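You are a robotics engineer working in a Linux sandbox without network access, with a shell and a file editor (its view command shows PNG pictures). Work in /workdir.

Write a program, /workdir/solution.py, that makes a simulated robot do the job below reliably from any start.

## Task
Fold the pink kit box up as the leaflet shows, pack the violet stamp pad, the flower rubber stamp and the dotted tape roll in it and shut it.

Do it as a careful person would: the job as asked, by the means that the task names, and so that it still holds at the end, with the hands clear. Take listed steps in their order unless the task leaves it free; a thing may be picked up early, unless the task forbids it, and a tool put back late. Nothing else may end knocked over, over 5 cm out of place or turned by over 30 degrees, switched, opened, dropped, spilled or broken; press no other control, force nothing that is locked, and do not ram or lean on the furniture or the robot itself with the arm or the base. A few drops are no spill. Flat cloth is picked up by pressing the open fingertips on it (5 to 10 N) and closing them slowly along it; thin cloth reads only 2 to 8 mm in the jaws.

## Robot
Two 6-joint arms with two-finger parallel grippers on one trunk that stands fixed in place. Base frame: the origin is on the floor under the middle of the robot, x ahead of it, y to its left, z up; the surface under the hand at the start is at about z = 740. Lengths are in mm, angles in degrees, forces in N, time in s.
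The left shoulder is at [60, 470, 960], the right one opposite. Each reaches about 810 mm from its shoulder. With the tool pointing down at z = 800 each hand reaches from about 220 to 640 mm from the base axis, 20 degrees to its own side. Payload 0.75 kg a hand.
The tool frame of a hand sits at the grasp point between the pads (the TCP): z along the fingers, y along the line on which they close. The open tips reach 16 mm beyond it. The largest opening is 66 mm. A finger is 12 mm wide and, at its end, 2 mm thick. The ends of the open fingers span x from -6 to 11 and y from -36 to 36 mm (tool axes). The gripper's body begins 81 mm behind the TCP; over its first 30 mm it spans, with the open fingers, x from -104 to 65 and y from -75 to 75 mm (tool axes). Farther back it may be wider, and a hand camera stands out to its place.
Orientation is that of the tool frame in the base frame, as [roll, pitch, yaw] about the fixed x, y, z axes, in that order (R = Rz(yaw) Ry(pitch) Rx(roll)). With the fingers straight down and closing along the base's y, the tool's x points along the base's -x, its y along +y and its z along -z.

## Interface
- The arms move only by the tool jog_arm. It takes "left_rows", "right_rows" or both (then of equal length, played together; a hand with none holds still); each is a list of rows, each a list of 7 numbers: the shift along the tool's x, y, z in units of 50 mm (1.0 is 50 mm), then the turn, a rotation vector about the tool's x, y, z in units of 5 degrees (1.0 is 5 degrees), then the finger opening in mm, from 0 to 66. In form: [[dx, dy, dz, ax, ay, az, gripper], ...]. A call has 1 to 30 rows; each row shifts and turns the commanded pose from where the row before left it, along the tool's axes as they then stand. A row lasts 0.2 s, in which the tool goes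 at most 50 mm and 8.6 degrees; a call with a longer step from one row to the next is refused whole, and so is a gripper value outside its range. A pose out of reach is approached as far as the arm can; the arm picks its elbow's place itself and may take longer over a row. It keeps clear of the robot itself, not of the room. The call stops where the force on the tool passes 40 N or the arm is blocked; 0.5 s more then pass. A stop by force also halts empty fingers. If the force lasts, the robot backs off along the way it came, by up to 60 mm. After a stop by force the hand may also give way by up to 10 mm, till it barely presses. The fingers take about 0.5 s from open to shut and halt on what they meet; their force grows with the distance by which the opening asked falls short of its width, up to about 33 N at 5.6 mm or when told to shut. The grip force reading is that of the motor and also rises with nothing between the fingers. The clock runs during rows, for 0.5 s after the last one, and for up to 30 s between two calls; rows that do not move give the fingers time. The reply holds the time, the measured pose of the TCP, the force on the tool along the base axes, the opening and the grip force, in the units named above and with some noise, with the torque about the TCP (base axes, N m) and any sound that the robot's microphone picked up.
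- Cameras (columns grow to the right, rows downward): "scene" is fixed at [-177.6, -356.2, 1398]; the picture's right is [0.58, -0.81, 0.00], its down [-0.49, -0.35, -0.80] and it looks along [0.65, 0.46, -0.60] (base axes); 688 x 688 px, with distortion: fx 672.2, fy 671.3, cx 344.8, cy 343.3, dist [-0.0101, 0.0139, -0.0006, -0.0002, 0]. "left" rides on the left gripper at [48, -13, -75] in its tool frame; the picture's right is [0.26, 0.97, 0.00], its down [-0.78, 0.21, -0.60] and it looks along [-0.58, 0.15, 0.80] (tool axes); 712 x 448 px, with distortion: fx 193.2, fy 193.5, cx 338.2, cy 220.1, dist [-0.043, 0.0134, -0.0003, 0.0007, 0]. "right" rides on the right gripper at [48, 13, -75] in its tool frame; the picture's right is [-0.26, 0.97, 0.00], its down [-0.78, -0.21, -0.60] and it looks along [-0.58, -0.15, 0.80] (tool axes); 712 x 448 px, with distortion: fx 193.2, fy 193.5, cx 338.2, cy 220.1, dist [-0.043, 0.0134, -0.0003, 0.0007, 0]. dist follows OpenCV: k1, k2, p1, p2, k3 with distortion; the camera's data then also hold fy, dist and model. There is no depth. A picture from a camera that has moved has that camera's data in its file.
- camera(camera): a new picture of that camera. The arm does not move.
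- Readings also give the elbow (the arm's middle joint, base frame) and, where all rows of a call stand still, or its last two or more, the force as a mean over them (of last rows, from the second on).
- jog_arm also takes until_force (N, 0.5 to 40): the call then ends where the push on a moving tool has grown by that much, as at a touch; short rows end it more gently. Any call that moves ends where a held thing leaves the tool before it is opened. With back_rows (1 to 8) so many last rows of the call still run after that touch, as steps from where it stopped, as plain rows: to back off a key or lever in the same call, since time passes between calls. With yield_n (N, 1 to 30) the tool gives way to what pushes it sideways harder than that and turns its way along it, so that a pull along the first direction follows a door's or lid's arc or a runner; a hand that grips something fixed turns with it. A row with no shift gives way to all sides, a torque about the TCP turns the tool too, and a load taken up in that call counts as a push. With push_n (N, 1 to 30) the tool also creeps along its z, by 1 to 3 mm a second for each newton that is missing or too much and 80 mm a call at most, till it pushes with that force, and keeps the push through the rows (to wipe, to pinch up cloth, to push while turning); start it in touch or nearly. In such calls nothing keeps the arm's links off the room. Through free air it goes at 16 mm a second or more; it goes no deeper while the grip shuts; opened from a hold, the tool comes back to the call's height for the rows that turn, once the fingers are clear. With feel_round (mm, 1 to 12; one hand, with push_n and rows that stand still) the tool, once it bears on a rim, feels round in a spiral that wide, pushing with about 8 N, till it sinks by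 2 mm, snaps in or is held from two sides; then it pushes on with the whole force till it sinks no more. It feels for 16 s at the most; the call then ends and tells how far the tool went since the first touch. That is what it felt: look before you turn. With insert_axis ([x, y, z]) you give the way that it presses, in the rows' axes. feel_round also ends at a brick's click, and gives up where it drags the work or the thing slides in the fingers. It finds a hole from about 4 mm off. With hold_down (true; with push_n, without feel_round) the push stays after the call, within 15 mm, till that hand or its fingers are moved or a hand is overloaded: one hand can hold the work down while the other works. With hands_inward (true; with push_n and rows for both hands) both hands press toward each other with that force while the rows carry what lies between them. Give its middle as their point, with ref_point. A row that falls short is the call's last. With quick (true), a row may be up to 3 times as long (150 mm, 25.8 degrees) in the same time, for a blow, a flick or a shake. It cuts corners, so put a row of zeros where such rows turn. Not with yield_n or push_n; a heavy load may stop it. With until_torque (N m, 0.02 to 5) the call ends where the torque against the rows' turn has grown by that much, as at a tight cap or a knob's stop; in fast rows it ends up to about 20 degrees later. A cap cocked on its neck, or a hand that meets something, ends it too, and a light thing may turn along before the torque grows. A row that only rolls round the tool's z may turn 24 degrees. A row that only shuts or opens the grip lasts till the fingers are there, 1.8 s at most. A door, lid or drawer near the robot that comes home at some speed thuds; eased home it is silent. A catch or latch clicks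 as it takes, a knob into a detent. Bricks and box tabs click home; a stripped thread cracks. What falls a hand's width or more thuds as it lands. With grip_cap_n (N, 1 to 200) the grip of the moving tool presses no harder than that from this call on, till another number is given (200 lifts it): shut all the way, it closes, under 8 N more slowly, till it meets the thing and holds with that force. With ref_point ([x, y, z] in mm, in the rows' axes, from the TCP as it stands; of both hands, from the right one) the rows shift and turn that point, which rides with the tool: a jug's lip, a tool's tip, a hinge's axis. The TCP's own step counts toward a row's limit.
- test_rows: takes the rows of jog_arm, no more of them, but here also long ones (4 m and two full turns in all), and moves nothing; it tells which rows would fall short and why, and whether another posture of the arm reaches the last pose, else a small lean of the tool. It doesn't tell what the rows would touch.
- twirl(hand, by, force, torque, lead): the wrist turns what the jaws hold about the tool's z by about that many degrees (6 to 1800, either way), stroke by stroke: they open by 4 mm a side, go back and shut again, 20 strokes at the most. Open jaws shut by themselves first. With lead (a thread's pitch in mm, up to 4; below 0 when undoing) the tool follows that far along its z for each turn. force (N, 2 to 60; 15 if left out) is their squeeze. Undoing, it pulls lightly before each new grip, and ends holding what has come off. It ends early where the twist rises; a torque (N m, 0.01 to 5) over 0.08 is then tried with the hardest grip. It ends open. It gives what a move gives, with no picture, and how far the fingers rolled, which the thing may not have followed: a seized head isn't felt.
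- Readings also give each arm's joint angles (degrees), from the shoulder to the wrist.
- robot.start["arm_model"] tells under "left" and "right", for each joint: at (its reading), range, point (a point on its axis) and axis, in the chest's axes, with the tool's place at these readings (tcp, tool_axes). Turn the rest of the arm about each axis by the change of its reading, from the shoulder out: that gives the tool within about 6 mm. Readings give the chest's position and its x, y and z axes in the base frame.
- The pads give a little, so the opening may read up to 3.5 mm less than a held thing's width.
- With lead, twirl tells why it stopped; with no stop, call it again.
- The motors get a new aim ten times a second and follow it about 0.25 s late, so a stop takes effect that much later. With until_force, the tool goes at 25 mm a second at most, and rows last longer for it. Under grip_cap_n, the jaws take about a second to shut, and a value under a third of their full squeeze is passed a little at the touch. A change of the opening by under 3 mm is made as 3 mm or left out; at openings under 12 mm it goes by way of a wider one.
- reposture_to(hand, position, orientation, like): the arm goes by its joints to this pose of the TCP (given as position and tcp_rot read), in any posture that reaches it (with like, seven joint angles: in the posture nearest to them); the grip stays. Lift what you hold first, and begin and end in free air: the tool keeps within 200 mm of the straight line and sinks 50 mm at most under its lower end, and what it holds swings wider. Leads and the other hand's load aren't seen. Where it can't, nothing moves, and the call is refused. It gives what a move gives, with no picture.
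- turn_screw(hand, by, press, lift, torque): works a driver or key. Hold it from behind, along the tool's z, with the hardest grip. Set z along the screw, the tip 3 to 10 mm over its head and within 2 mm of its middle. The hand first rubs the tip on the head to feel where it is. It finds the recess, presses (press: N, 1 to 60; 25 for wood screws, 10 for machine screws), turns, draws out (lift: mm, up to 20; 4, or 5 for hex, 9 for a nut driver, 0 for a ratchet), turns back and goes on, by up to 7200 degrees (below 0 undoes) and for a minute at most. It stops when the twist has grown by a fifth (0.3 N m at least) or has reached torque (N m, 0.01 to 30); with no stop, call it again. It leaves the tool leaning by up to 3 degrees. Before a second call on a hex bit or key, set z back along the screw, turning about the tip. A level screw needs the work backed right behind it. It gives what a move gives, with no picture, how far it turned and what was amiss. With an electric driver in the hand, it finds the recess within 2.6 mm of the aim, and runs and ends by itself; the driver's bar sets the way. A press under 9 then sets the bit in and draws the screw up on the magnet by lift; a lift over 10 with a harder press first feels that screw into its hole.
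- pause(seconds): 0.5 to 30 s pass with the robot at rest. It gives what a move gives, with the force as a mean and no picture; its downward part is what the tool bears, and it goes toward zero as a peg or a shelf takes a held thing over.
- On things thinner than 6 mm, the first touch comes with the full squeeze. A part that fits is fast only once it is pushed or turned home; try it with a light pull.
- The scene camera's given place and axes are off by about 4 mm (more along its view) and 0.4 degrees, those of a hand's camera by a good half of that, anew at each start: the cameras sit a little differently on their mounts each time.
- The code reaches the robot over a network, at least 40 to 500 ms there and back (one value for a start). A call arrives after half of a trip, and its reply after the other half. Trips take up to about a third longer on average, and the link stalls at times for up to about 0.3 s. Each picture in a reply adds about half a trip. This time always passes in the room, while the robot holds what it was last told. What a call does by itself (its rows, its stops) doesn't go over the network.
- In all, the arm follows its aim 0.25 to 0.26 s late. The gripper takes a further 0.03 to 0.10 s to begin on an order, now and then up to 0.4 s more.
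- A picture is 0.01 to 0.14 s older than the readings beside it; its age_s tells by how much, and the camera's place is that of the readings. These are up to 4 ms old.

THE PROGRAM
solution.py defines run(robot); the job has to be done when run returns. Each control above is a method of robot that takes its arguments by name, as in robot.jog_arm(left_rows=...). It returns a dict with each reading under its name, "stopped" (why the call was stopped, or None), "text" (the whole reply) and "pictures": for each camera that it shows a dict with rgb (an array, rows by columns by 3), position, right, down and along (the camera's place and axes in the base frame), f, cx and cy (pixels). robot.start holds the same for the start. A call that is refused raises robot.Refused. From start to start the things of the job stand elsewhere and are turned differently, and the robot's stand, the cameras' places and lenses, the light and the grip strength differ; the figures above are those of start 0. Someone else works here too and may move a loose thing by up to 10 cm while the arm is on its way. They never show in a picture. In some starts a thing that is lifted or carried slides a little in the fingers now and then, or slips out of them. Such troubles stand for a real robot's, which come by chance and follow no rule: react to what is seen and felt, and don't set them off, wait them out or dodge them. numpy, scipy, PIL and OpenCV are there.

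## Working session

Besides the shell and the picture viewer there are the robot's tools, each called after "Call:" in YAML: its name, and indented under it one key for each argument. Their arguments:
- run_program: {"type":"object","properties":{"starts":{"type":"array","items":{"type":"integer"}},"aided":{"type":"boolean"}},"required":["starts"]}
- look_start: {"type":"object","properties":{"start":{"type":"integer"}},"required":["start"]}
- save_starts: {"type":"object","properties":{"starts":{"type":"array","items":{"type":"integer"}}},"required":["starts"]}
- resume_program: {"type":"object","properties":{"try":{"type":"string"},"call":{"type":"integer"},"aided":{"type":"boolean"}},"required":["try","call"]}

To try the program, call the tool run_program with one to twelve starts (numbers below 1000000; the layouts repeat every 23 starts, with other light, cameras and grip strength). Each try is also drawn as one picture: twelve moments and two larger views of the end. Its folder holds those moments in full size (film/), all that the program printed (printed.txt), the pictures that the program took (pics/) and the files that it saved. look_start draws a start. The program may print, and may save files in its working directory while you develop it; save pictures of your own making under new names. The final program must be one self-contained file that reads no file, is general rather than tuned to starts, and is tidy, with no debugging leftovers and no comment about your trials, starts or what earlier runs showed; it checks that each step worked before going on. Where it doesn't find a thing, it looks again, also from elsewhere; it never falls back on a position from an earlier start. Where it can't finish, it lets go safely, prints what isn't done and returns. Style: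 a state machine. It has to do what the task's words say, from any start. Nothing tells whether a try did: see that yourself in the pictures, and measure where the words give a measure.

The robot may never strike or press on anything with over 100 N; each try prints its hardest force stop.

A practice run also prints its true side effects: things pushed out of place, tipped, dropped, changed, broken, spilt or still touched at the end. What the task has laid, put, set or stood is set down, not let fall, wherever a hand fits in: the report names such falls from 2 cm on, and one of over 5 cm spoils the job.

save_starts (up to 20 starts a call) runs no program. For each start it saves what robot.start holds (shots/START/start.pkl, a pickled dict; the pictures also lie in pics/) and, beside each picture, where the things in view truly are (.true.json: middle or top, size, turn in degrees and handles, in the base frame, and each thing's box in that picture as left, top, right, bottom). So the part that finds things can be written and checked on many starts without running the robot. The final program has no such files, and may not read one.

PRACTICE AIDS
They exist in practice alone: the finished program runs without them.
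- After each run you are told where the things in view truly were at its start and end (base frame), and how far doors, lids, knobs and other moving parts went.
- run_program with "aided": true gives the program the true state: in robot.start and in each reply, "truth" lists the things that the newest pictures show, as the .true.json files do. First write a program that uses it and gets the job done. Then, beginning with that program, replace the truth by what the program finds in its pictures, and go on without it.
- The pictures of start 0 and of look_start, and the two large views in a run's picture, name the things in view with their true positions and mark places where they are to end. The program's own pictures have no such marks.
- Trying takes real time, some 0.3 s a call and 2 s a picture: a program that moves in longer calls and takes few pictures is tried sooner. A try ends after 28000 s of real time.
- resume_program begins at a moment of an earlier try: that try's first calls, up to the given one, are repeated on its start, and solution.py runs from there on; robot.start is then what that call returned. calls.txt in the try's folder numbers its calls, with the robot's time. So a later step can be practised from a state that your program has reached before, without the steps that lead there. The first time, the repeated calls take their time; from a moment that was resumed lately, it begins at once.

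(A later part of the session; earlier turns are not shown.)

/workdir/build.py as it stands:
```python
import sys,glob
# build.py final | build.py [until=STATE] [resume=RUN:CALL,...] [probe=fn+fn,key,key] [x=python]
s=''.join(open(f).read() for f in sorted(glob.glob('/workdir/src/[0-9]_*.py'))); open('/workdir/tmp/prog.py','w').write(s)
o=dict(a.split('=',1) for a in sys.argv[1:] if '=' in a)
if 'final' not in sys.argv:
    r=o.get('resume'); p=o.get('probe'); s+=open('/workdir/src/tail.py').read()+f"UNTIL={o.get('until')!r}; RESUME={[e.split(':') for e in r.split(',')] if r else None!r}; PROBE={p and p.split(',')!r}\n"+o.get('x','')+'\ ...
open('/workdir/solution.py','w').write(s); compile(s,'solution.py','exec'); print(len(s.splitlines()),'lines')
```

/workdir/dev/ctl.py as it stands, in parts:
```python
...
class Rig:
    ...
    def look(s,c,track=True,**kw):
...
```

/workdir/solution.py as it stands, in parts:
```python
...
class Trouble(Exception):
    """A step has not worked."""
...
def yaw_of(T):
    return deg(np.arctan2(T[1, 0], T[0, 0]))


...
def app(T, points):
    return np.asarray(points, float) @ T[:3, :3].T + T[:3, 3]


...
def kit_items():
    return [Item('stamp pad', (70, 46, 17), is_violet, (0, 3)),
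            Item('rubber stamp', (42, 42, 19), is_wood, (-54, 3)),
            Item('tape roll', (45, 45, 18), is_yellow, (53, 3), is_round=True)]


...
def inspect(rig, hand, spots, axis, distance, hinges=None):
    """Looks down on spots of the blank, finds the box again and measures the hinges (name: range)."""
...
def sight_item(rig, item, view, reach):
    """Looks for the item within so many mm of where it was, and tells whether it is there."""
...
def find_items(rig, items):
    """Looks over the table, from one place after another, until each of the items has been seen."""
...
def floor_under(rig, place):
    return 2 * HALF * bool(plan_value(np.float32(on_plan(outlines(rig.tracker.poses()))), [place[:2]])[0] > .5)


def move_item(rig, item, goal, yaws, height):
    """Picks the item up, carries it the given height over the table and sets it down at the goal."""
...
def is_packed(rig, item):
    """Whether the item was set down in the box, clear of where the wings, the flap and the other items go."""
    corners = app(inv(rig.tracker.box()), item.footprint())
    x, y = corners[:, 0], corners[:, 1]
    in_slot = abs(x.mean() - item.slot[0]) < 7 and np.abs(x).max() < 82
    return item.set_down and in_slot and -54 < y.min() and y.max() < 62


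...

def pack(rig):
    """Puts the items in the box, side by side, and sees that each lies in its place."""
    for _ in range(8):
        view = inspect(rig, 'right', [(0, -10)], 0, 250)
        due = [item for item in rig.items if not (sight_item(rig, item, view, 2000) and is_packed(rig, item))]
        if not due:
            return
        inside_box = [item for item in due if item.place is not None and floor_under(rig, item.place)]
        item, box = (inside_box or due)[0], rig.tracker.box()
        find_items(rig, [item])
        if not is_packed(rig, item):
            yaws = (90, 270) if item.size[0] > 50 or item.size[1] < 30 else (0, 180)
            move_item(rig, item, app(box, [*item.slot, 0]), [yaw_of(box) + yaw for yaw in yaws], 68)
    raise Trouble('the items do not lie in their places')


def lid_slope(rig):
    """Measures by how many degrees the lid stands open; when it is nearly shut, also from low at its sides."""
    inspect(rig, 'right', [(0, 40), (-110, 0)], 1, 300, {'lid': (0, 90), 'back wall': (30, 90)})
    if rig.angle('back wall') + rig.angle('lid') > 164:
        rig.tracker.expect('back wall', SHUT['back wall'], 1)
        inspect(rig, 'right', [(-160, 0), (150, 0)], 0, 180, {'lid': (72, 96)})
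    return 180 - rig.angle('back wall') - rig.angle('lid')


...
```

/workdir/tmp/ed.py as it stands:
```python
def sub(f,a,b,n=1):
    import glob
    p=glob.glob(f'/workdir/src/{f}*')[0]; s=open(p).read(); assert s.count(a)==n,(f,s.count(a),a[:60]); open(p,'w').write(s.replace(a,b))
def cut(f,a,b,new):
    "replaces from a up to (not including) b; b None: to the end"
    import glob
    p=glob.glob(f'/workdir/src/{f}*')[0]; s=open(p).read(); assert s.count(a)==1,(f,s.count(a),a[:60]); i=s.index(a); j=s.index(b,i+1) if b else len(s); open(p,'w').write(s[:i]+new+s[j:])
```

```bash
cd /workdir/tmp; cat > e.py <<'E'
from ed import *
cut('6_','def pack(rig):','def lid_slope(rig):','''def pack(rig):
    """Puts the items in the box, side by side, and sees that each lies in its place, in doubt at a second look."""
    for _ in range(8):
        view = inspect(rig, 'right', [(0, -10)], 0, 250)
        due = [item for item in rig.items if not (sight_item(rig, item, view, 2000) and is_packed(rig, item))]
        for item in sorted(due, key=lambda item: item.place is None or not floor_under(rig, item.place)):
            find_items(rig, [item])
            if not is_packed(rig, item):
                box, yaws = rig.tracker.box(), (90, 270) if item.size[0] > 50 or item.size[1] < 30 else (0, 180)
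                move_item(rig, item, app(box, [*item.slot, 0]), [yaw_of(box) + yaw for yaw in yaws], 68)
                break
        else:
            return
    raise Trouble('the items do not lie in their places')


''')
sub('5_',"< 7 and np.abs(x).max() < 82","< 9 and np.abs(x).max() < 84",1)
sub('2_',"is_yellow, (53, 3)","is_yellow, (52, 3)",1)
E
python3 e.py; cd ..; python3 build.py final; grep -n "def pack" -A20 solution.py; wc solution.py; ls; ls tmp | head -80; ls start0 start0/pics
```

```text
2008 lines
1902:def pack(rig):
1903-    """Puts the items in the box, side by side, and sees that each lies in its place, in doubt at a second look."""
1904-    for _ in range(8):
1905-        view = inspect(rig, 'right', [(0, -10)], 0, 250)
1906-        due = [item for item in rig.items if not (sight_item(rig, item, view, 2000) and is_packed(rig, item))]
1907-        for item in sorted(due, key=lambda item: item.place is None or not floor_under(rig, item.place)):
1908-            find_items(rig, [item])
1909-            if not is_packed(rig, item):
1910-                box, yaws = rig.tracker.box(), (90, 270) if item.size[0] > 50 or item.size[1] < 30 else (0, 180)
1911-                move_item(rig, item, app(box, [*item.slot, 0]), [yaw_of(box) + yaw for yaw in yaws], 68)
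1912-                break
1913-        else:
1914-            return
1915-    raise Trouble('the items do not lie in their places')
1916-
1917-
1918-def lid_slope(rig):
1919-    """Measures by how many degrees the lid stands open; when it is nearly shut, also from low at its sides."""
1920-    inspect(rig, 'right', [(0, 40), (-110, 0)], 1, 300, {'lid': (0, 90), 'back wall': (30, 90)})
1921-    if rig.angle('back wall') + rig.angle('lid') > 164:
1922-        rig.tracker.expect('back wall', SHUT['back wall'], 1)
 2008 12676 94392 solution.py
build.py
dev
lib.py
mont.py
pics
runs
shots
solution.py
src
start0
tmp
a.py
a2.py
act_old.py
b.py
blank.png
blank_raw.png
c.py
cal.pkl
d.py
e.py
ed.py
edge.py
expo.py
f.py
f1.py
g.py
h.py
i.py
j.py
k.py
l.py
l2.py
leaf2.png
leaf4.png
leaf5.png
leaf7.png
lidtest.py
lidv.py
lt2.py
m.py
m0.png
m1.png
n.py
o.py
ox.py
p.py
prog.py
prog_old.py
q.sh
roll.py
roll2.py
s.sh
s2.py
s3.py
s4.py
s5.py
s6.py
s7.py
search.py
slots.py
t.py
t1.py
v.png
v14.png
v4.png
wing.py
x1.py
start0:
pics

start0/pics:
000_left.json
000_left.png
000_right.json
000_right.png
000_scene.json
000_scene.png
```

View /workdir/tmp/leaf7.png

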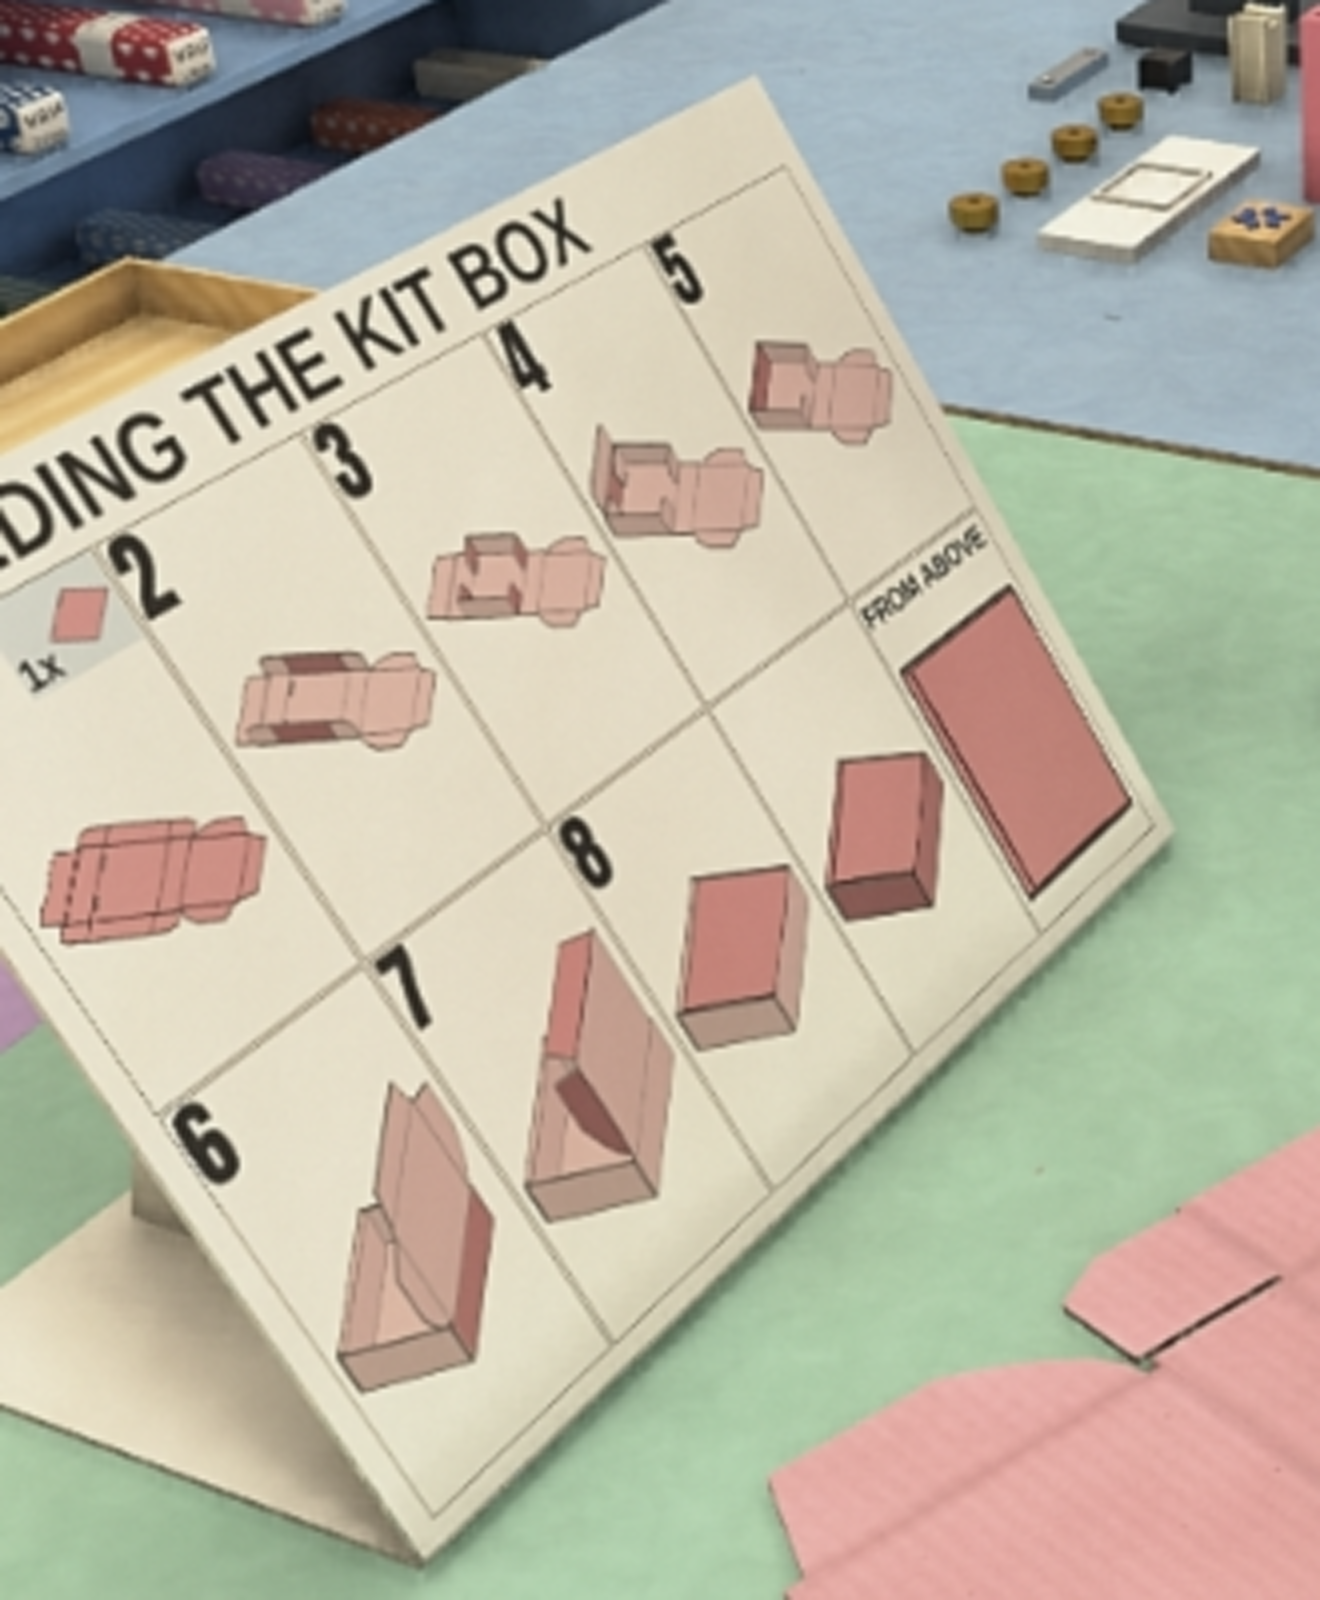

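Call:
run_program:
  starts: [100,101,102,103,104,105,106,107,108,109,110,111]
  aided: false

```text
start 100: the program ran to its end; ended at 2294 s after 835 calls; force stops 0; side effects: none; picture: runs/066_start100/film.png
truly, at the start (base frame, mm): pink kit box middle [391.0, 147.0, 741.0], turned -25.0 degrees; violet stamp pad middle [390.0, -135.0, 748.0], turned -143.0 degrees; pink kit box inside top [392.0, 148.0, 743.0], turned -25.0 degrees; flower rubber stamp middle [498.0, -318.0, 749.0], turned -27.0 degrees; dotted tape roll middle [562.0, -237.0, 749.0], turned 20.0 degrees; pink kit box left side middle [286.0, 197.0, 741.0], turned to 0.0 degrees (shut 90.0, open 0.0); pink kit box front wall middle [350.0, 60.0, 741.0], turned to -0.0 degrees (shut 90.0, open 0.0); pink kit box left front ear middle [244.0, 108.0, 741.0], turned to -0.0 degrees (shut 90.0, open 0.0); pink kit box wall top middle [338.0, 35.0, 741.0], turned to -0.0 degrees (shut 90.0, open 0.0); pink kit box inner wall middle [326.0, 10.0, 741.0], turned to 0.0 degrees (shut 90.0, open 0.0); pink kit box back wall middle [432.0, 234.0, 741.0], turned to -0.0 degrees (shut 90.0, open 0.0); pink kit box left back ear middle [327.0, 283.0, 741.0], turned to 0.0 degrees (shut 90.0, open 0.0); pink kit box right side middle [496.0, 97.0, 741.0], turned to 0.0 degrees (shut 90.0, open 0.0); pink kit box right front ear middle [454.0, 9.0, 741.0], turned to -0.0 degrees (shut 90.0, open 0.0); pink kit box right back ear middle [537.0, 183.0, 741.0], turned to 0.0 degrees (shut 90.0, open 0.0); pink kit box lid middle [472.0, 316.0, 741.0], turned to 0.0 degrees (shut 90.0, open 0.0)
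truly, at the end (base frame, mm): pink kit box middle [395.0, -129.0, 741.0], turned -5.0 degrees; violet stamp pad middle [397.0, -126.0, 751.0], turned -96.0 degrees; pink kit box inside top [395.0, -127.0, 743.0], turned -5.0 degrees; flower rubber stamp middle [342.0, -127.0, 752.0], turned -5.0 degrees; dotted tape roll middle [444.0, -132.0, 752.0], turned 135.0 degrees; pink kit box wall top middle [390.0, -197.0, 791.0], turned to 80.5 degrees (shut 90.0, open 0.0); red swatch pad middle [295.0, 580.0, 752.0], turned -90.0 degrees; spine bar middle [351.0, 580.0, 751.0], turned -90.0 degrees; pink kit box front wall middle [390.0, -200.0, 766.0], turned to 89.5 degrees (shut 90.0, open 0.0); pink kit box inner wall middle [390.0, -193.0, 768.0], turned to 98.6 degrees (shut 90.0, open 0.0); pink kit box lid flap middle [390.0, -189.0, 764.0], turned to 84.5 degrees (shut 90.0, open 0.0); purple swatch pad middle [419.0, 580.0, 752.0], turned -90.0 degrees; slatted paper rest middle [410.0, 580.0, 744.0], turned -90.0 degrees; pink kit box right front ear middle [452.0, -202.0, 766.0], turned to 89.6 degrees (shut 90.0, open 0.0); pink kit box left side middle [304.0, -121.0, 766.0], turned to 89.7 degrees (shut 90.0, open 0.0); pink kit box left lid wing middle [309.0, -117.0, 769.0], turned to 89.1 degrees (shut 90.0, open 0.0)
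truly, parts that move: pink kit box left side turns from 90 (shut) to 0 (open) degrees: 0 at the start, 0 to 135.8 on the way, 89.7 at the end; pink kit box front wall turns from 90 (shut) to 0 (open) degrees: -0 at the start, -0.1 to 90.7 on the way, 89.5 at the end; pink kit box left front ear turns from 90 (shut) to 0 (open) degrees: -0 at the start, -2.8 to 146.1 on the way, 89.6 at the end; pink kit box wall top turns from 90 (shut) to 0 (open) degrees: -0 at the start, -0 to 98.3 on the way, 80.5 at the end; pink kit box inner wall turns from 90 (shut) to 0 (open) degrees: 0 at the start, 0 to 109.4 on the way, 98.6 at the end; pink kit box back wall turns from 90 (shut) to 0 (open) degrees: -0 at the start, -0.7 to 90.5 on the way, 87.6 at the end; pink kit box left back ear turns from 90 (shut) to 0 (open) degrees: 0 at the start, -2.8 to 147 on the way, 89.4 at the end; pink kit box right side turns from 90 (shut) to 0 (open) degrees: 0 at the start, 0 to 141.2 on the way, 89.7 at the end
The box is folded, packed and shut.

start 101: the program ran to its end; ended at 2001 s after 837 calls; force stops 0; side effects: none; picture: runs/066_start101/film.png
truly, at the start (base frame, mm): pink kit box middle [363.0, 126.0, 741.0], turned -37.0 degrees; violet stamp pad middle [406.0, -178.0, 748.0], turned 25.0 degrees; pink kit box inside top [364.0, 127.0, 743.0], turned -37.0 degrees; flower rubber stamp middle [509.0, -76.0, 749.0], turned 58.0 degrees; dotted tape roll middle [316.0, -140.0, 749.0], turned -28.0 degrees; pink kit box right front ear middle [398.0, -22.0, 741.0], turned to -0.0 degrees (shut 90.0, open 0.0); pink kit box inner wall middle [272.0, 5.0, 741.0], turned to -0.0 degrees (shut 90.0, open 0.0); pink kit box wall top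 middle [289.0, 26.0, 741.0], turned to -0.0 degrees (shut 90.0, open 0.0); pink kit box front wall middle [305.0, 49.0, 741.0], turned to -0.0 degrees (shut 90.0, open 0.0); pink kit box right side middle [456.0, 56.0, 741.0], turned to 0.0 degrees (shut 90.0, open 0.0); pink kit box left front ear middle [212.0, 117.0, 741.0], turned to -0.0 degrees (shut 90.0, open 0.0); pink kit box left side middle [270.0, 196.0, 741.0], turned to 0.0 degrees (shut 90.0, open 0.0); pink kit box left back ear middle [328.0, 272.0, 741.0], turned to 0.0 degrees (shut 90.0, open 0.0); pink kit box back wall middle [421.0, 203.0, 741.0], turned to -0.0 degrees (shut 90.0, open 0.0); leaflet middle [716.0, -6.0, 873.0], turned -101.0 degrees; pink kit box right back ear middle [513.0, 133.0, 741.0], turned to 0.0 degrees (shut 90.0, open 0.0)
truly, at the end (base frame, mm): pink kit box middle [401.0, -97.0, 741.0], turned 0.0 degrees; violet stamp pad middle [400.0, -92.0, 751.0], turned 90.0 degrees; pink kit box inside top [401.0, -95.0, 743.0], turned 0.0 degrees; flower rubber stamp middle [349.0, -95.0, 752.0], turned 90.0 degrees; pink kit box wall top middle [400.0, -165.0, 791.0], turned to 80.1 degrees (shut 90.0, open 0.0); pink kit box left front ear middle [338.0, -165.0, 766.0], turned to 89.6 degrees (shut 90.0, open 0.0); red swatch pad middle [245.0, 630.0, 752.0], turned -90.0 degrees; spine bar middle [301.0, 630.0, 751.0], turned -90.0 degrees; purple swatch pad middle [369.0, 630.0, 752.0], turned -90.0 degrees; pink kit box front wall middle [400.0, -168.0, 766.0], turned to 89.5 degrees (shut 90.0, open 0.0); slatted paper rest middle [360.0, 630.0, 744.0], turned -90.0 degrees; pink kit box inner wall middle [400.0, -161.0, 768.0], turned to 98.9 degrees (shut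 90.0, open 0.0); spacing quad middle [193.0, -629.0, 749.0], turned -90.0 degrees; pink kit box lid flap middle [400.0, -157.0, 764.0], turned to 84.6 degrees (shut 90.0, open 0.0); orange swatch pad middle [447.0, 630.0, 752.0], turned -90.0 degrees; pink kit box left side middle [309.0, -96.0, 766.0], turned to 90.1 degrees (shut 90.0, open 0.0)
truly, parts that move: pink kit box right front ear turns from 90 (shut) to 0 (open) degrees: -0 at the start, -1.5 to 129.1 on the way, 89.6 at the end; pink kit box inner wall turns from 90 (shut) to 0 (open) degrees: -0 at the start, -0 to 109 on the way, 98.9 at the end; pink kit box wall top turns from 90 (shut) to 0 (open) degrees: -0 at the start, -0.1 to 98.4 on the way, 80.1 at the end; pink kit box front wall turns from 90 (shut) to 0 (open) degrees: -0 at the start, -0.1 to 90.5 on the way, 89.5 at the end; pink kit box right side turns from 90 (shut) to 0 (open) degrees: 0 at the start, 0 to 134.5 on the way, 89.8 at the end; pink kit box left front ear turns from 90 (shut) to 0 (open) degrees: -0 at the start, -7.2 to 146.5 on the way, 89.6 at the end; pink kit box left side turns from 90 (shut) to 0 (open) degrees: 0 at the start, 0 to 138 on the way, 90.1 at the end; pink kit box left back ear turns from 90 (shut) to 0 (open) degrees: 0 at the start, -7.2 to 146.9 on the way, 89.4 at the end
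The box is folded, packed and shut.

start 102: the program ran to its end; ended at 2161 s after 920 calls; force stops 0; side effects: none; picture: runs/066_start102/film.png
truly, at the start (base frame, mm): pink kit box middle [441.0, 52.0, 741.0], turned 14.0 degrees; violet stamp pad middle [361.0, -235.0, 748.0], turned -129.0 degrees; pink kit box inside top [440.0, 54.0, 743.0], turned 14.0 degrees; flower rubber stamp middle [267.0, -116.0, 749.0], turned 64.0 degrees; dotted tape roll middle [534.0, -255.0, 749.0], turned -63.0 degrees; pink kit box left back ear middle [305.0, 117.0, 741.0], turned to 0.0 degrees (shut 90.0, open 0.0); pink kit box left side middle [328.0, 24.0, 741.0], turned to 0.0 degrees (shut 90.0, open 0.0); pink kit box back wall middle [417.0, 146.0, 741.0], turned to -0.0 degrees (shut 90.0, open 0.0); pink kit box left lid wing middle [292.0, 211.0, 741.0], turned to 0.0 degrees (shut 90.0, open 0.0); pink kit box left front ear middle [352.0, -70.0, 741.0], turned to -0.0 degrees (shut 90.0, open 0.0); pink kit box lid middle [395.0, 234.0, 741.0], turned to -0.0 degrees (shut 90.0, open 0.0); pink kit box front wall middle [464.0, -41.0, 741.0], turned to -0.0 degrees (shut 90.0, open 0.0); pink kit box wall top middle [471.0, -68.0, 741.0], turned to -0.0 degrees (shut 90.0, open 0.0); pink kit box right back ear middle [530.0, 174.0, 741.0], turned to 0.0 degrees (shut 90.0, open 0.0); pink kit box right side middle [553.0, 81.0, 741.0], turned to 0.0 degrees (shut 90.0, open 0.0); pink kit box inner wall middle [478.0, -95.0, 741.0], turned to -0.0 degrees (shut 90.0, open 0.0)
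truly, at the end (base frame, mm): pink kit box middle [392.0, -112.0, 741.0], turned -2.0 degrees; violet stamp pad middle [396.0, -110.0, 751.0], turned -92.0 degrees; pink kit box inside top [392.0, -110.0, 743.0], turned -2.0 degrees; flower rubber stamp middle [338.0, -114.0, 752.0], turned 88.0 degrees; dotted tape roll middle [449.0, -111.0, 752.0], turned -65.0 degrees; pink kit box wall top middle [390.0, -180.0, 791.0], turned to 80.1 degrees (shut 90.0, open 0.0); pink kit box left front ear middle [327.0, -178.0, 766.0], turned to 89.6 degrees (shut 90.0, open 0.0); red swatch pad middle [295.0, 630.0, 752.0], turned -90.0 degrees; pink kit box front wall middle [390.0, -183.0, 766.0], turned to 89.5 degrees (shut 90.0, open 0.0); spacing quad middle [243.0, -629.0, 749.0], turned -90.0 degrees; pink kit box inner wall middle [390.0, -176.0, 768.0], turned to 98.9 degrees (shut 90.0, open 0.0); spine bar middle [351.0, 630.0, 751.0], turned -90.0 degrees; pink kit box lid flap middle [390.0, -172.0, 765.0], turned to 85.1 degrees (shut 90.0, open 0.0); poster letter h middle [165.0, -629.0, 752.0], turned -90.0 degrees; purple swatch pad middle [419.0, 630.0, 752.0], turned -90.0 degrees; slatted paper rest middle [410.0, 630.0, 744.0], turned -90.0 degrees
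truly, parts that move: pink kit box left back ear turns from 90 (shut) to 0 (open) degrees: 0 at the start, -6.8 to 146.7 on the way, 89.4 at the end; pink kit box left side turns from 90 (shut) to 0 (open) degrees: 0 at the start, 0 to 137.8 on the way, 89.7 at the end; pink kit box back wall turns from 90 (shut) to 0 (open) degrees: -0 at the start, -0.7 to 90.5 on the way, 87.6 at the end; pink kit box left lid wing turns from 90 (shut) to 0 (open) degrees: 0 at the start, 0 to 152.4 on the way, 89.8 at the end; pink kit box left front ear turns from 90 (shut) to 0 (open) degrees: -0 at the start, -6.8 to 146.7 on the way, 89.6 at the end; pink kit box lid turns from 90 (shut) to 0 (open) degrees: -0 at the start, -0.4 to 94.8 on the way, 94.7 at the end; pink kit box front wall turns from 90 (shut) to 0 (open) degrees: -0 at the start, -0.3 to 90.5 on the way, 89.5 at the end; pink kit box wall top turns from 90 (shut) to 0 (open) degrees: -0 at the start, -0 to 98.1 on the way, 80.1 at the end
The box is folded, packed and shut.

start 103: the program ran to its end; ended at 2014 s after 844 calls; force stops 0; side effects: none; picture: runs/066_start103/film.png
truly, at the start (base frame, mm): pink kit box middle [479.0, 168.0, 741.0], turned -19.0 degrees; violet stamp pad middle [498.0, -130.0, 748.0], turned -95.0 degrees; pink kit box inside top [480.0, 170.0, 743.0], turned -19.0 degrees; flower rubber stamp middle [318.0, -84.0, 749.0], turned -134.0 degrees; dotted tape roll middle [600.0, -32.0, 749.0], turned 99.0 degrees; pink kit box left side middle [369.0, 205.0, 741.0], turned to 0.0 degrees (shut 90.0, open 0.0); pink kit box left back ear middle [400.0, 296.0, 741.0], turned to 0.0 degrees (shut 90.0, open 0.0); pink kit box left front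 ear middle [338.0, 113.0, 741.0], turned to -0.0 degrees (shut 90.0, open 0.0); pink kit box inner wall middle [431.0, 25.0, 741.0], turned to 0.0 degrees (shut 90.0, open 0.0); pink kit box back wall middle [510.0, 259.0, 741.0], turned to -0.0 degrees (shut 90.0, open 0.0); pink kit box front wall middle [448.0, 77.0, 741.0], turned to -0.0 degrees (shut 90.0, open 0.0); pink kit box wall top middle [439.0, 50.0, 741.0], turned to -0.0 degrees (shut 90.0, open 0.0); pink kit box left lid wing middle [440.0, 382.0, 741.0], turned to 0.0 degrees (shut 90.0, open 0.0); pink kit box lid middle [539.0, 346.0, 741.0], turned to 0.0 degrees (shut 90.0, open 0.0); pink kit box right side middle [589.0, 131.0, 741.0], turned to 0.0 degrees (shut 90.0, open 0.0); pink kit box right front ear middle [558.0, 39.0, 741.0], turned to -0.0 degrees (shut 90.0, open 0.0)
truly, at the end (base frame, mm): pink kit box middle [405.0, -117.0, 741.0], turned -4.0 degrees; violet stamp pad middle [404.0, -115.0, 751.0], turned -93.0 degrees; pink kit box inside top [405.0, -116.0, 743.0], turned -4.0 degrees; flower rubber stamp middle [351.0, -112.0, 752.0], turned 176.0 degrees; dotted tape roll middle [462.0, -108.0, 752.0], turned 66.0 degrees; red swatch pad middle [345.0, 580.0, 752.0], turned -90.0 degrees; pink kit box wall top middle [400.0, -186.0, 791.0], turned to 81.0 degrees (shut 90.0, open 0.0); pink kit box left front ear middle [338.0, -181.0, 766.0], turned to 89.6 degrees (shut 90.0, open 0.0); spine bar middle [401.0, 580.0, 751.0], turned -90.0 degrees; pink kit box front wall middle [400.0, -189.0, 766.0], turned to 89.5 degrees (shut 90.0, open 0.0); pink kit box inner wall middle [400.0, -182.0, 767.0], turned to 98.1 degrees (shut 90.0, open 0.0); pink kit box lid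 flap middle [401.0, -177.0, 769.0], turned to 86.7 degrees (shut 90.0, open 0.0); purple swatch pad middle [469.0, 580.0, 752.0], turned -90.0 degrees; slatted paper rest middle [460.0, 580.0, 744.0], turned -90.0 degrees; pink kit box left lid wing middle [318.0, -107.0, 771.0], turned to 89.9 degrees (shut 90.0, open 0.0); pink kit box left side middle [313.0, -111.0, 766.0], turned to 89.6 degrees (shut 90.0, open 0.0)
truly, parts that move: pink kit box left side turns from 90 (shut) to 0 (open) degrees: 0 at the start, 0 to 140.3 on the way, 89.6 at the end; pink kit box left back ear turns from 90 (shut) to 0 (open) degrees: 0 at the start, -11.9 to 146.8 on the way, 89.4 at the end; pink kit box left front ear turns from 90 (shut) to 0 (open) degrees: -0 at the start, -11.9 to 146.8 on the way, 89.6 at the end; pink kit box inner wall turns from 90 (shut) to 0 (open) degrees: 0 at the start, 0 to 108.4 on the way, 98.1 at the end; pink kit box back wall turns from 90 (shut) to 0 (open) degrees: -0 at the start, -0.7 to 90.5 on the way, 87.5 at the end; pink kit box front wall turns from 90 (shut) to 0 (open) degrees: -0 at the start, -0.1 to 90.5 on the way, 89.5 at the end; pink kit box wall top turns from 90 (shut) to 0 (open) degrees: -0 at the start, -0 to 98.1 on the way, 81 at the end; pink kit box left lid wing turns from 90 (shut) to 0 (open) degrees: 0 at the start, 0 to 156.3 on the way, 89.9 at the end
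The box is folded, packed and shut.

start 104: the program ran to its end; ended at 2105 s after 878 calls; force stops 0; side effects: none; picture: runs/066_start104/film.png
truly, at the start (base frame, mm): pink kit box middle [485.0, 144.0, 741.0], turned 18.0 degrees; violet stamp pad middle [501.0, -151.0, 748.0], turned 145.0 degrees; pink kit box inside top [484.0, 146.0, 743.0], turned 18.0 degrees; flower rubber stamp middle [326.0, -60.0, 749.0], turned -150.0 degrees; dotted tape roll middle [603.0, -151.0, 749.0], turned 173.0 degrees; pink kit box left back ear middle [345.0, 199.0, 741.0], turned to 0.0 degrees (shut 90.0, open 0.0); pink kit box left side middle [374.0, 108.0, 741.0], turned to 0.0 degrees (shut 90.0, open 0.0); pink kit box left front ear middle [404.0, 16.0, 741.0], turned to -0.0 degrees (shut 90.0, open 0.0); pink kit box inner wall middle [531.0, 0.0, 741.0], turned to -0.0 degrees (shut 90.0, open 0.0); pink kit box left lid wing middle [326.0, 293.0, 741.0], turned to 0.0 degrees (shut 90.0, open 0.0); pink kit box wall top middle [523.0, 26.0, 741.0], turned to -0.0 degrees (shut 90.0, open 0.0); pink kit box back wall middle [455.0, 236.0, 741.0], turned to -0.0 degrees (shut 90.0, open 0.0); pink kit box front wall middle [514.0, 52.0, 741.0], turned to -0.0 degrees (shut 90.0, open 0.0); pink kit box lid middle [427.0, 322.0, 741.0], turned to -0.0 degrees (shut 90.0, open 0.0); pink kit box lid flap middle [400.0, 404.0, 741.0], turned to 0.0 degrees (shut 90.0, open 0.0); pink kit box right back ear middle [565.0, 271.0, 741.0], turned to 0.0 degrees (shut 90.0, open 0.0)
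truly, at the end (base frame, mm): pink kit box middle [398.0, -111.0, 741.0], turned -2.0 degrees; violet stamp pad middle [396.0, -109.0, 751.0], turned 88.0 degrees; pink kit box inside top [398.0, -109.0, 743.0], turned -2.0 degrees; flower rubber stamp middle [345.0, -111.0, 752.0], turned 88.0 degrees; dotted tape roll middle [449.0, -111.0, 752.0], turned 138.0 degrees; spacing quad middle [293.0, -579.0, 749.0], turned -90.0 degrees; poster letter h middle [215.0, -579.0, 752.0], turned -90.0 degrees; pink kit box wall top middle [396.0, -179.0, 791.0], turned to 80.1 degrees (shut 90.0, open 0.0); pink kit box left front ear middle [333.0, -177.0, 766.0], turned to 89.6 degrees (shut 90.0, open 0.0); pink kit box front wall middle [395.0, -183.0, 766.0], turned to 89.5 degrees (shut 90.0, open 0.0); pink kit box inner wall middle [396.0, -175.0, 768.0], turned to 98.9 degrees (shut 90.0, open 0.0); pink kit box lid flap middle [396.0, -171.0, 765.0], turned to 85.0 degrees (shut 90.0, open 0.0); poster letter n middle [371.0, -645.0, 752.0], turned -90.0 degrees; pink kit box left side middle [306.0, -108.0, 766.0], turned to 89.7 degrees (shut 90.0, open 0.0); pink kit box left lid wing middle [311.0, -103.0, 769.0], turned to 89.4 degrees (shut 90.0, open 0.0); red swatch pad middle [345.0, 680.0, 752.0], turned -90.0 degrees
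truly, parts that move: pink kit box left back ear turns from 90 (shut) to 0 (open) degrees: 0 at the start, -2.8 to 146.5 on the way, 89.4 at the end; pink kit box left side turns from 90 (shut) to 0 (open) degrees: 0 at the start, 0 to 135.8 on the way, 89.7 at the end; pink kit box left front ear turns from 90 (shut) to 0 (open) degrees: -0 at the start, -2.8 to 146.3 on the way, 89.6 at the end; pink kit box inner wall turns from 90 (shut) to 0 (open) degrees: -0 at the start, -0 to 108.5 on the way, 98.9 at the end; pink kit box left lid wing turns from 90 (shut) to 0 (open) degrees: 0 at the start, 0 to 153.4 on the way, 89.4 at the end; pink kit box wall top turns from 90 (shut) to 0 (open) degrees: -0 at the start, -0.1 to 98.3 on the way, 80.1 at the end; pink kit box back wall turns from 90 (shut) to 0 (open) degrees: -0 at the start, -0.7 to 90.5 on the way, 87.6 at the end; pink kit box front wall turns from 90 (shut) to 0 (open) degrees: -0 at the start, -0.2 to 90.7 on the way, 89.5 at the end
The box is folded, packed and shut.

start 105: the program ran to its end; ended at 2681 s after 1105 calls; force stops 0; side effects: none; picture: runs/066_start105/film.png
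truly, at the start (base frame, mm): pink kit box middle [428.0, 183.0, 741.0], turned 145.0 degrees; violet stamp pad middle [335.0, -175.0, 748.0], turned 166.0 degrees; pink kit box inside top [427.0, 182.0, 743.0], turned 145.0 degrees; flower rubber stamp middle [525.0, -268.0, 749.0], turned 137.0 degrees; dotted tape roll middle [439.0, -157.0, 749.0], turned 105.0 degrees; pink kit box right side middle [332.0, 250.0, 741.0], turned to 0.0 degrees (shut 90.0, open 0.0); pink kit box back wall middle [373.0, 104.0, 741.0], turned to -0.0 degrees (shut 90.0, open 0.0); pink kit box right back ear middle [278.0, 171.0, 741.0], turned to 0.0 degrees (shut 90.0, open 0.0); pink kit box front wall middle [483.0, 262.0, 741.0], turned to -0.0 degrees (shut 90.0, open 0.0); pink kit box right front ear middle [388.0, 330.0, 741.0], turned to -0.0 degrees (shut 90.0, open 0.0); pink kit box wall top middle [499.0, 285.0, 741.0], turned to -0.0 degrees (shut 90.0, open 0.0); pink kit box left side middle [523.0, 117.0, 741.0], turned to 0.0 degrees (shut 90.0, open 0.0); pink kit box lid middle [321.0, 30.0, 741.0], turned to 0.0 degrees (shut 90.0, open 0.0); pink kit box left back ear middle [468.0, 39.0, 741.0], turned to 0.0 degrees (shut 90.0, open 0.0); pink kit box right lid wing middle [232.0, 88.0, 741.0], turned to 0.0 degrees (shut 90.0, open 0.0); pink kit box inner wall middle [514.0, 308.0, 741.0], turned to 0.0 degrees (shut 90.0, open 0.0)
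truly, at the end (base frame, mm): pink kit box middle [392.0, -121.0, 741.0], turned -3.0 degrees; violet stamp pad middle [392.0, -118.0, 751.0], turned 87.0 degrees; pink kit box inside top [392.0, -119.0, 743.0], turned -3.0 degrees; flower rubber stamp middle [338.0, -118.0, 752.0], turned 176.0 degrees; red swatch pad middle [295.0, 580.0, 752.0], turned -90.0 degrees; pink kit box wall top middle [388.0, -189.0, 791.0], turned to 80.0 degrees (shut 90.0, open 0.0); spine bar middle [351.0, 580.0, 751.0], turned -90.0 degrees; pink kit box left front ear middle [325.0, -185.0, 766.0], turned to 89.6 degrees (shut 90.0, open 0.0); pink kit box front wall middle [387.0, -192.0, 766.0], turned to 89.5 degrees (shut 90.0, open 0.0); pink kit box inner wall middle [388.0, -185.0, 768.0], turned to 99.1 degrees (shut 90.0, open 0.0); pink kit box lid flap middle [388.0, -181.0, 769.0], turned to 86.5 degrees (shut 90.0, open 0.0); purple swatch pad middle [419.0, 580.0, 752.0], turned -90.0 degrees; slatted paper rest middle [410.0, 580.0, 744.0], turned -90.0 degrees; spacing quad middle [243.0, -679.0, 749.0], turned -90.0 degrees; pink kit box left side middle [300.0, -115.0, 766.0], turned to 89.6 degrees (shut 90.0, open 0.0); pink kit box left lid wing middle [305.0, -111.0, 771.0], turned to 89.5 degrees (shut 90.0, open 0.0)
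truly, parts that move: pink kit box right side turns from 90 (shut) to 0 (open) degrees: 0 at the start, 0 to 130.7 on the way, 89.6 at the end; pink kit box back wall turns from 90 (shut) to 0 (open) degrees: -0 at the start, -0.7 to 90.5 on the way, 87.5 at the end; pink kit box right back ear turns from 90 (shut) to 0 (open) degrees: 0 at the start, -1 to 147.2 on the way, 89.4 at the end; pink kit box front wall turns from 90 (shut) to 0 (open) degrees: -0 at the start, -0.1 to 90.1 on the way, 89.5 at the end; pink kit box right front ear turns from 90 (shut) to 0 (open) degrees: -0 at the start, -1.1 to 128.9 on the way, 89.6 at the end; pink kit box wall top turns from 90 (shut) to 0 (open) degrees: -0 at the start, -0.1 to 96.4 on the way, 80 at the end; pink kit box left side turns from 90 (shut) to 0 (open) degrees: 0 at the start, 0 to 135.9 on the way, 89.6 at the end; pink kit box lid turns from 90 (shut) to 0 (open) degrees: 0 at the start, -0.4 to 93.2 on the way, 93.2 at the end
The box is folded, packed and shut.

start 106: the program ran to its end; ended at 2083 s after 844 calls; force stops 0; side effects: none; picture: runs/066_start106/film.png
truly, at the start (base frame, mm): pink kit box middle [384.0, 52.0, 741.0], turned 2.0 degrees; violet stamp pad middle [471.0, -299.0, 748.0], turned -111.0 degrees; pink kit box inside top [384.0, 54.0, 743.0], turned 2.0 degrees; flower rubber stamp middle [364.0, -185.0, 749.0], turned 26.0 degrees; dotted tape roll middle [495.0, -175.0, 749.0], turned -4.0 degrees; pink kit box left side middle [268.0, 48.0, 741.0], turned to 0.0 degrees (shut 90.0, open 0.0); pink kit box back wall middle [381.0, 148.0, 741.0], turned to -0.0 degrees (shut 90.0, open 0.0); pink kit box front wall middle [388.0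, -44.0, 741.0], turned to -0.0 degrees (shut 90.0, open 0.0); pink kit box left back ear middle [265.0, 144.0, 741.0], turned to 0.0 degrees (shut 90.0, open 0.0); pink kit box left front ear middle [272.0, -49.0, 741.0], turned to -0.0 degrees (shut 90.0, open 0.0); pink kit box wall top middle [389.0, -72.0, 741.0], turned to -0.0 degrees (shut 90.0, open 0.0); pink kit box right side middle [500.0, 56.0, 741.0], turned to 0.0 degrees (shut 90.0, open 0.0); pink kit box inner wall middle [390.0, -99.0, 741.0], turned to -0.0 degrees (shut 90.0, open 0.0); pink kit box right back ear middle [497.0, 152.0, 741.0], turned to 0.0 degrees (shut 90.0, open 0.0); pink kit box right front ear middle [504.0, -41.0, 741.0], turned to -0.0 degrees (shut 90.0, open 0.0); pink kit box lid middle [378.0, 239.0, 741.0], turned to -0.0 degrees (shut 90.0, open 0.0)
truly, at the end (base frame, mm): pink kit box middle [399.0, -115.0, 741.0], turned -4.0 degrees; violet stamp pad middle [401.0, -116.0, 751.0], turned -94.0 degrees; pink kit box inside top [399.0, -114.0, 743.0], turned -4.0 degrees; dotted tape roll middle [452.0, -116.0, 752.0], turned 111.0 degrees; red swatch pad middle [295.0, 580.0, 752.0], turned -90.0 degrees; spine bar middle [351.0, 580.0, 751.0], turned -90.0 degrees; pink kit box wall top middle [395.0, -184.0, 791.0], turned to 80.2 degrees (shut 90.0, open 0.0); pink kit box left front ear middle [332.0, -180.0, 766.0], turned to 89.6 degrees (shut 90.0, open 0.0); pink kit box front wall middle [394.0, -187.0, 766.0], turned to 89.5 degrees (shut 90.0, open 0.0); purple swatch pad middle [419.0, 580.0, 752.0], turned -90.0 degrees; slatted paper rest middle [410.0, 580.0, 744.0], turned -90.0 degrees; pink kit box inner wall middle [395.0, -180.0, 768.0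], turned to 98.9 degrees (shut 90.0, open 0.0); pink kit box lid flap middle [395.0, -175.0, 766.0], turned to 85.4 degrees (shut 90.0, open 0.0); orange swatch pad middle [497.0, 580.0, 752.0], turned -90.0 degrees; pink kit box left side middle [308.0, -109.0, 766.0], turned to 89.7 degrees (shut 90.0, open 0.0); pink kit box left lid wing middle [313.0, -105.0, 770.0], turned to 89.9 degrees (shut 90.0, open 0.0)
truly, parts that move: pink kit box left side turns from 90 (shut) to 0 (open) degrees: 0 at the start, 0 to 136.2 on the way, 89.7 at the end; pink kit box back wall turns from 90 (shut) to 0 (open) degrees: -0 at the start, -0.8 to 90.5 on the way, 87.6 at the end; pink kit box front wall turns from 90 (shut) to 0 (open) degrees: -0 at the start, -0.1 to 90.6 on the way, 89.5 at the end; pink kit box left back ear turns from 90 (shut) to 0 (open) degrees: 0 at the start, -3.4 to 146.9 on the way, 89.4 at the end; pink kit box left front ear turns from 90 (shut) to 0 (open) degrees: -0 at the start, -3.4 to 146.7 on the way, 89.6 at the end; pink kit box wall top turns from 90 (shut) to 0 (open) degrees: -0 at the start, -0.1 to 97.9 on the way, 80.2 at the end; pink kit box right side turns from 90 (shut) to 0 (open) degrees: 0 at the start, 0 to 131.8 on the way, 89.7 at the end; pink kit box inner wall turns from 90 (shut) to 0 (open) degrees: -0 at the start, -0.8 to 108.4 on the way, 98.9 at the end
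The box is folded, packed and shut.

start 107: the program ran to its end; ended at 2095 s after 894 calls; force stops 0; side effects: none; picture: runs/066_start107/film.png
truly, at the start (base frame, mm): pink kit box middle [465.0, 154.0, 741.0], turned 1.0 degrees; violet stamp pad middle [375.0, -139.0, 748.0], turned -142.0 degrees; pink kit box inside top [465.0, 155.0, 743.0], turned 1.0 degrees; flower rubber stamp middle [532.0, -223.0, 749.0], turned -42.0 degrees; dotted tape roll middle [605.0, -101.0, 749.0], turned -45.0 degrees; pink kit box left side middle [349.0, 152.0, 741.0], turned to 0.0 degrees (shut 90.0, open 0.0); pink kit box left front ear middle [350.0, 54.0, 741.0], turned to -0.0 degrees (shut 90.0, open 0.0); pink kit box left back ear middle [347.0, 247.0, 741.0], turned to 0.0 degrees (shut 90.0, open 0.0); pink kit box front wall middle [466.0, 58.0, 741.0], turned to -0.0 degrees (shut 90.0, open 0.0); pink kit box wall top middle [467.0, 30.0, 741.0], turned to -0.0 degrees (shut 90.0, open 0.0); pink kit box inner wall middle [467.0, 2.0, 741.0], turned to -0.0 degrees (shut 90.0, open 0.0); pink kit box back wall middle [463.0, 250.0, 741.0], turned to -0.0 degrees (shut 90.0, open 0.0); pink kit box left lid wing middle [356.0, 342.0, 741.0], turned to 0.0 degrees (shut 90.0, open 0.0); pink kit box right side middle [581.0, 156.0, 741.0], turned to 0.0 degrees (shut 90.0, open 0.0); pink kit box right front ear middle [582.0, 58.0, 741.0], turned to -0.0 degrees (shut 90.0, open 0.0); pink kit box lid middle [461.0, 341.0, 741.0], turned to -0.0 degrees (shut 90.0, open 0.0)
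truly, at the end (base frame, mm): pink kit box middle [398.0, -138.0, 741.0], turned -1.0 degrees; violet stamp pad middle [401.0, -133.0, 751.0], turned -90.0 degrees; pink kit box inside top [398.0, -136.0, 743.0], turned -1.0 degrees; dotted tape roll middle [452.0, -136.0, 752.0], turned -75.0 degrees; pink kit box wall top middle [397.0, -207.0, 791.0], turned to 81.4 degrees (shut 90.0, open 0.0); pink kit box left front ear middle [334.0, -205.0, 766.0], turned to 89.6 degrees (shut 90.0, open 0.0); pink kit box front wall middle [396.0, -210.0, 766.0], turned to 89.5 degrees (shut 90.0, open 0.0); pink kit box inner wall middle [397.0, -203.0, 767.0], turned to 97.7 degrees (shut 90.0, open 0.0); pink kit box lid flap middle [397.0, -198.0, 764.0], turned to 84.5 degrees (shut 90.0, open 0.0); poster letter h middle [265.0, -629.0, 752.0], turned -90.0 degrees; spacing quad middle [343.0, -629.0, 749.0], turned -90.0 degrees; pink kit box left side middle [307.0, -136.0, 766.0], turned to 89.8 degrees (shut 90.0, open 0.0); pink kit box left lid wing middle [311.0, -131.0, 769.0], turned to 89.0 degrees (shut 90.0, open 0.0); red swatch pad middle [395.0, 630.0, 752.0], turned -90.0 degrees; pink kit box lid middle [398.0, -131.0, 787.0], turned to 95.2 degrees (shut 90.0, open 0.0); spine bar middle [451.0, 630.0, 751.0], turned -90.0 degrees
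truly, parts that move: pink kit box left side turns from 90 (shut) to 0 (open) degrees: 0 at the start, 0 to 135.4 on the way, 89.8 at the end; pink kit box left front ear turns from 90 (shut) to 0 (open) degrees: -0 at the start, -2.1 to 146.9 on the way, 89.6 at the end; pink kit box left back ear turns from 90 (shut) to 0 (open) degrees: 0 at the start, -2.1 to 146.3 on the way, 89.4 at the end; pink kit box front wall turns from 90 (shut) to 0 (open) degrees: -0 at the start, -0.1 to 90.6 on the way, 89.5 at the end; pink kit box wall top turns from 90 (shut) to 0 (open) degrees: -0 at the start, -0.1 to 96 on the way, 81.4 at the end; pink kit box inner wall turns from 90 (shut) to 0 (open) degrees: -0 at the start, -0 to 108.5 on the way, 97.7 at the end; pink kit box back wall turns from 90 (shut) to 0 (open) degrees: -0 at the start, -0.7 to 90.5 on the way, 87.6 at the end; pink kit box left lid wing turns from 90 (shut) to 0 (open) degrees: 0 at the start, 0 to 149.3 on the way, 89 at the end
The box is folded, packed and shut.

start 108: the program ran to its end; ended at 2597 s after 1168 calls; force stops 0; side effects: none; picture: runs/066_start108/film.png
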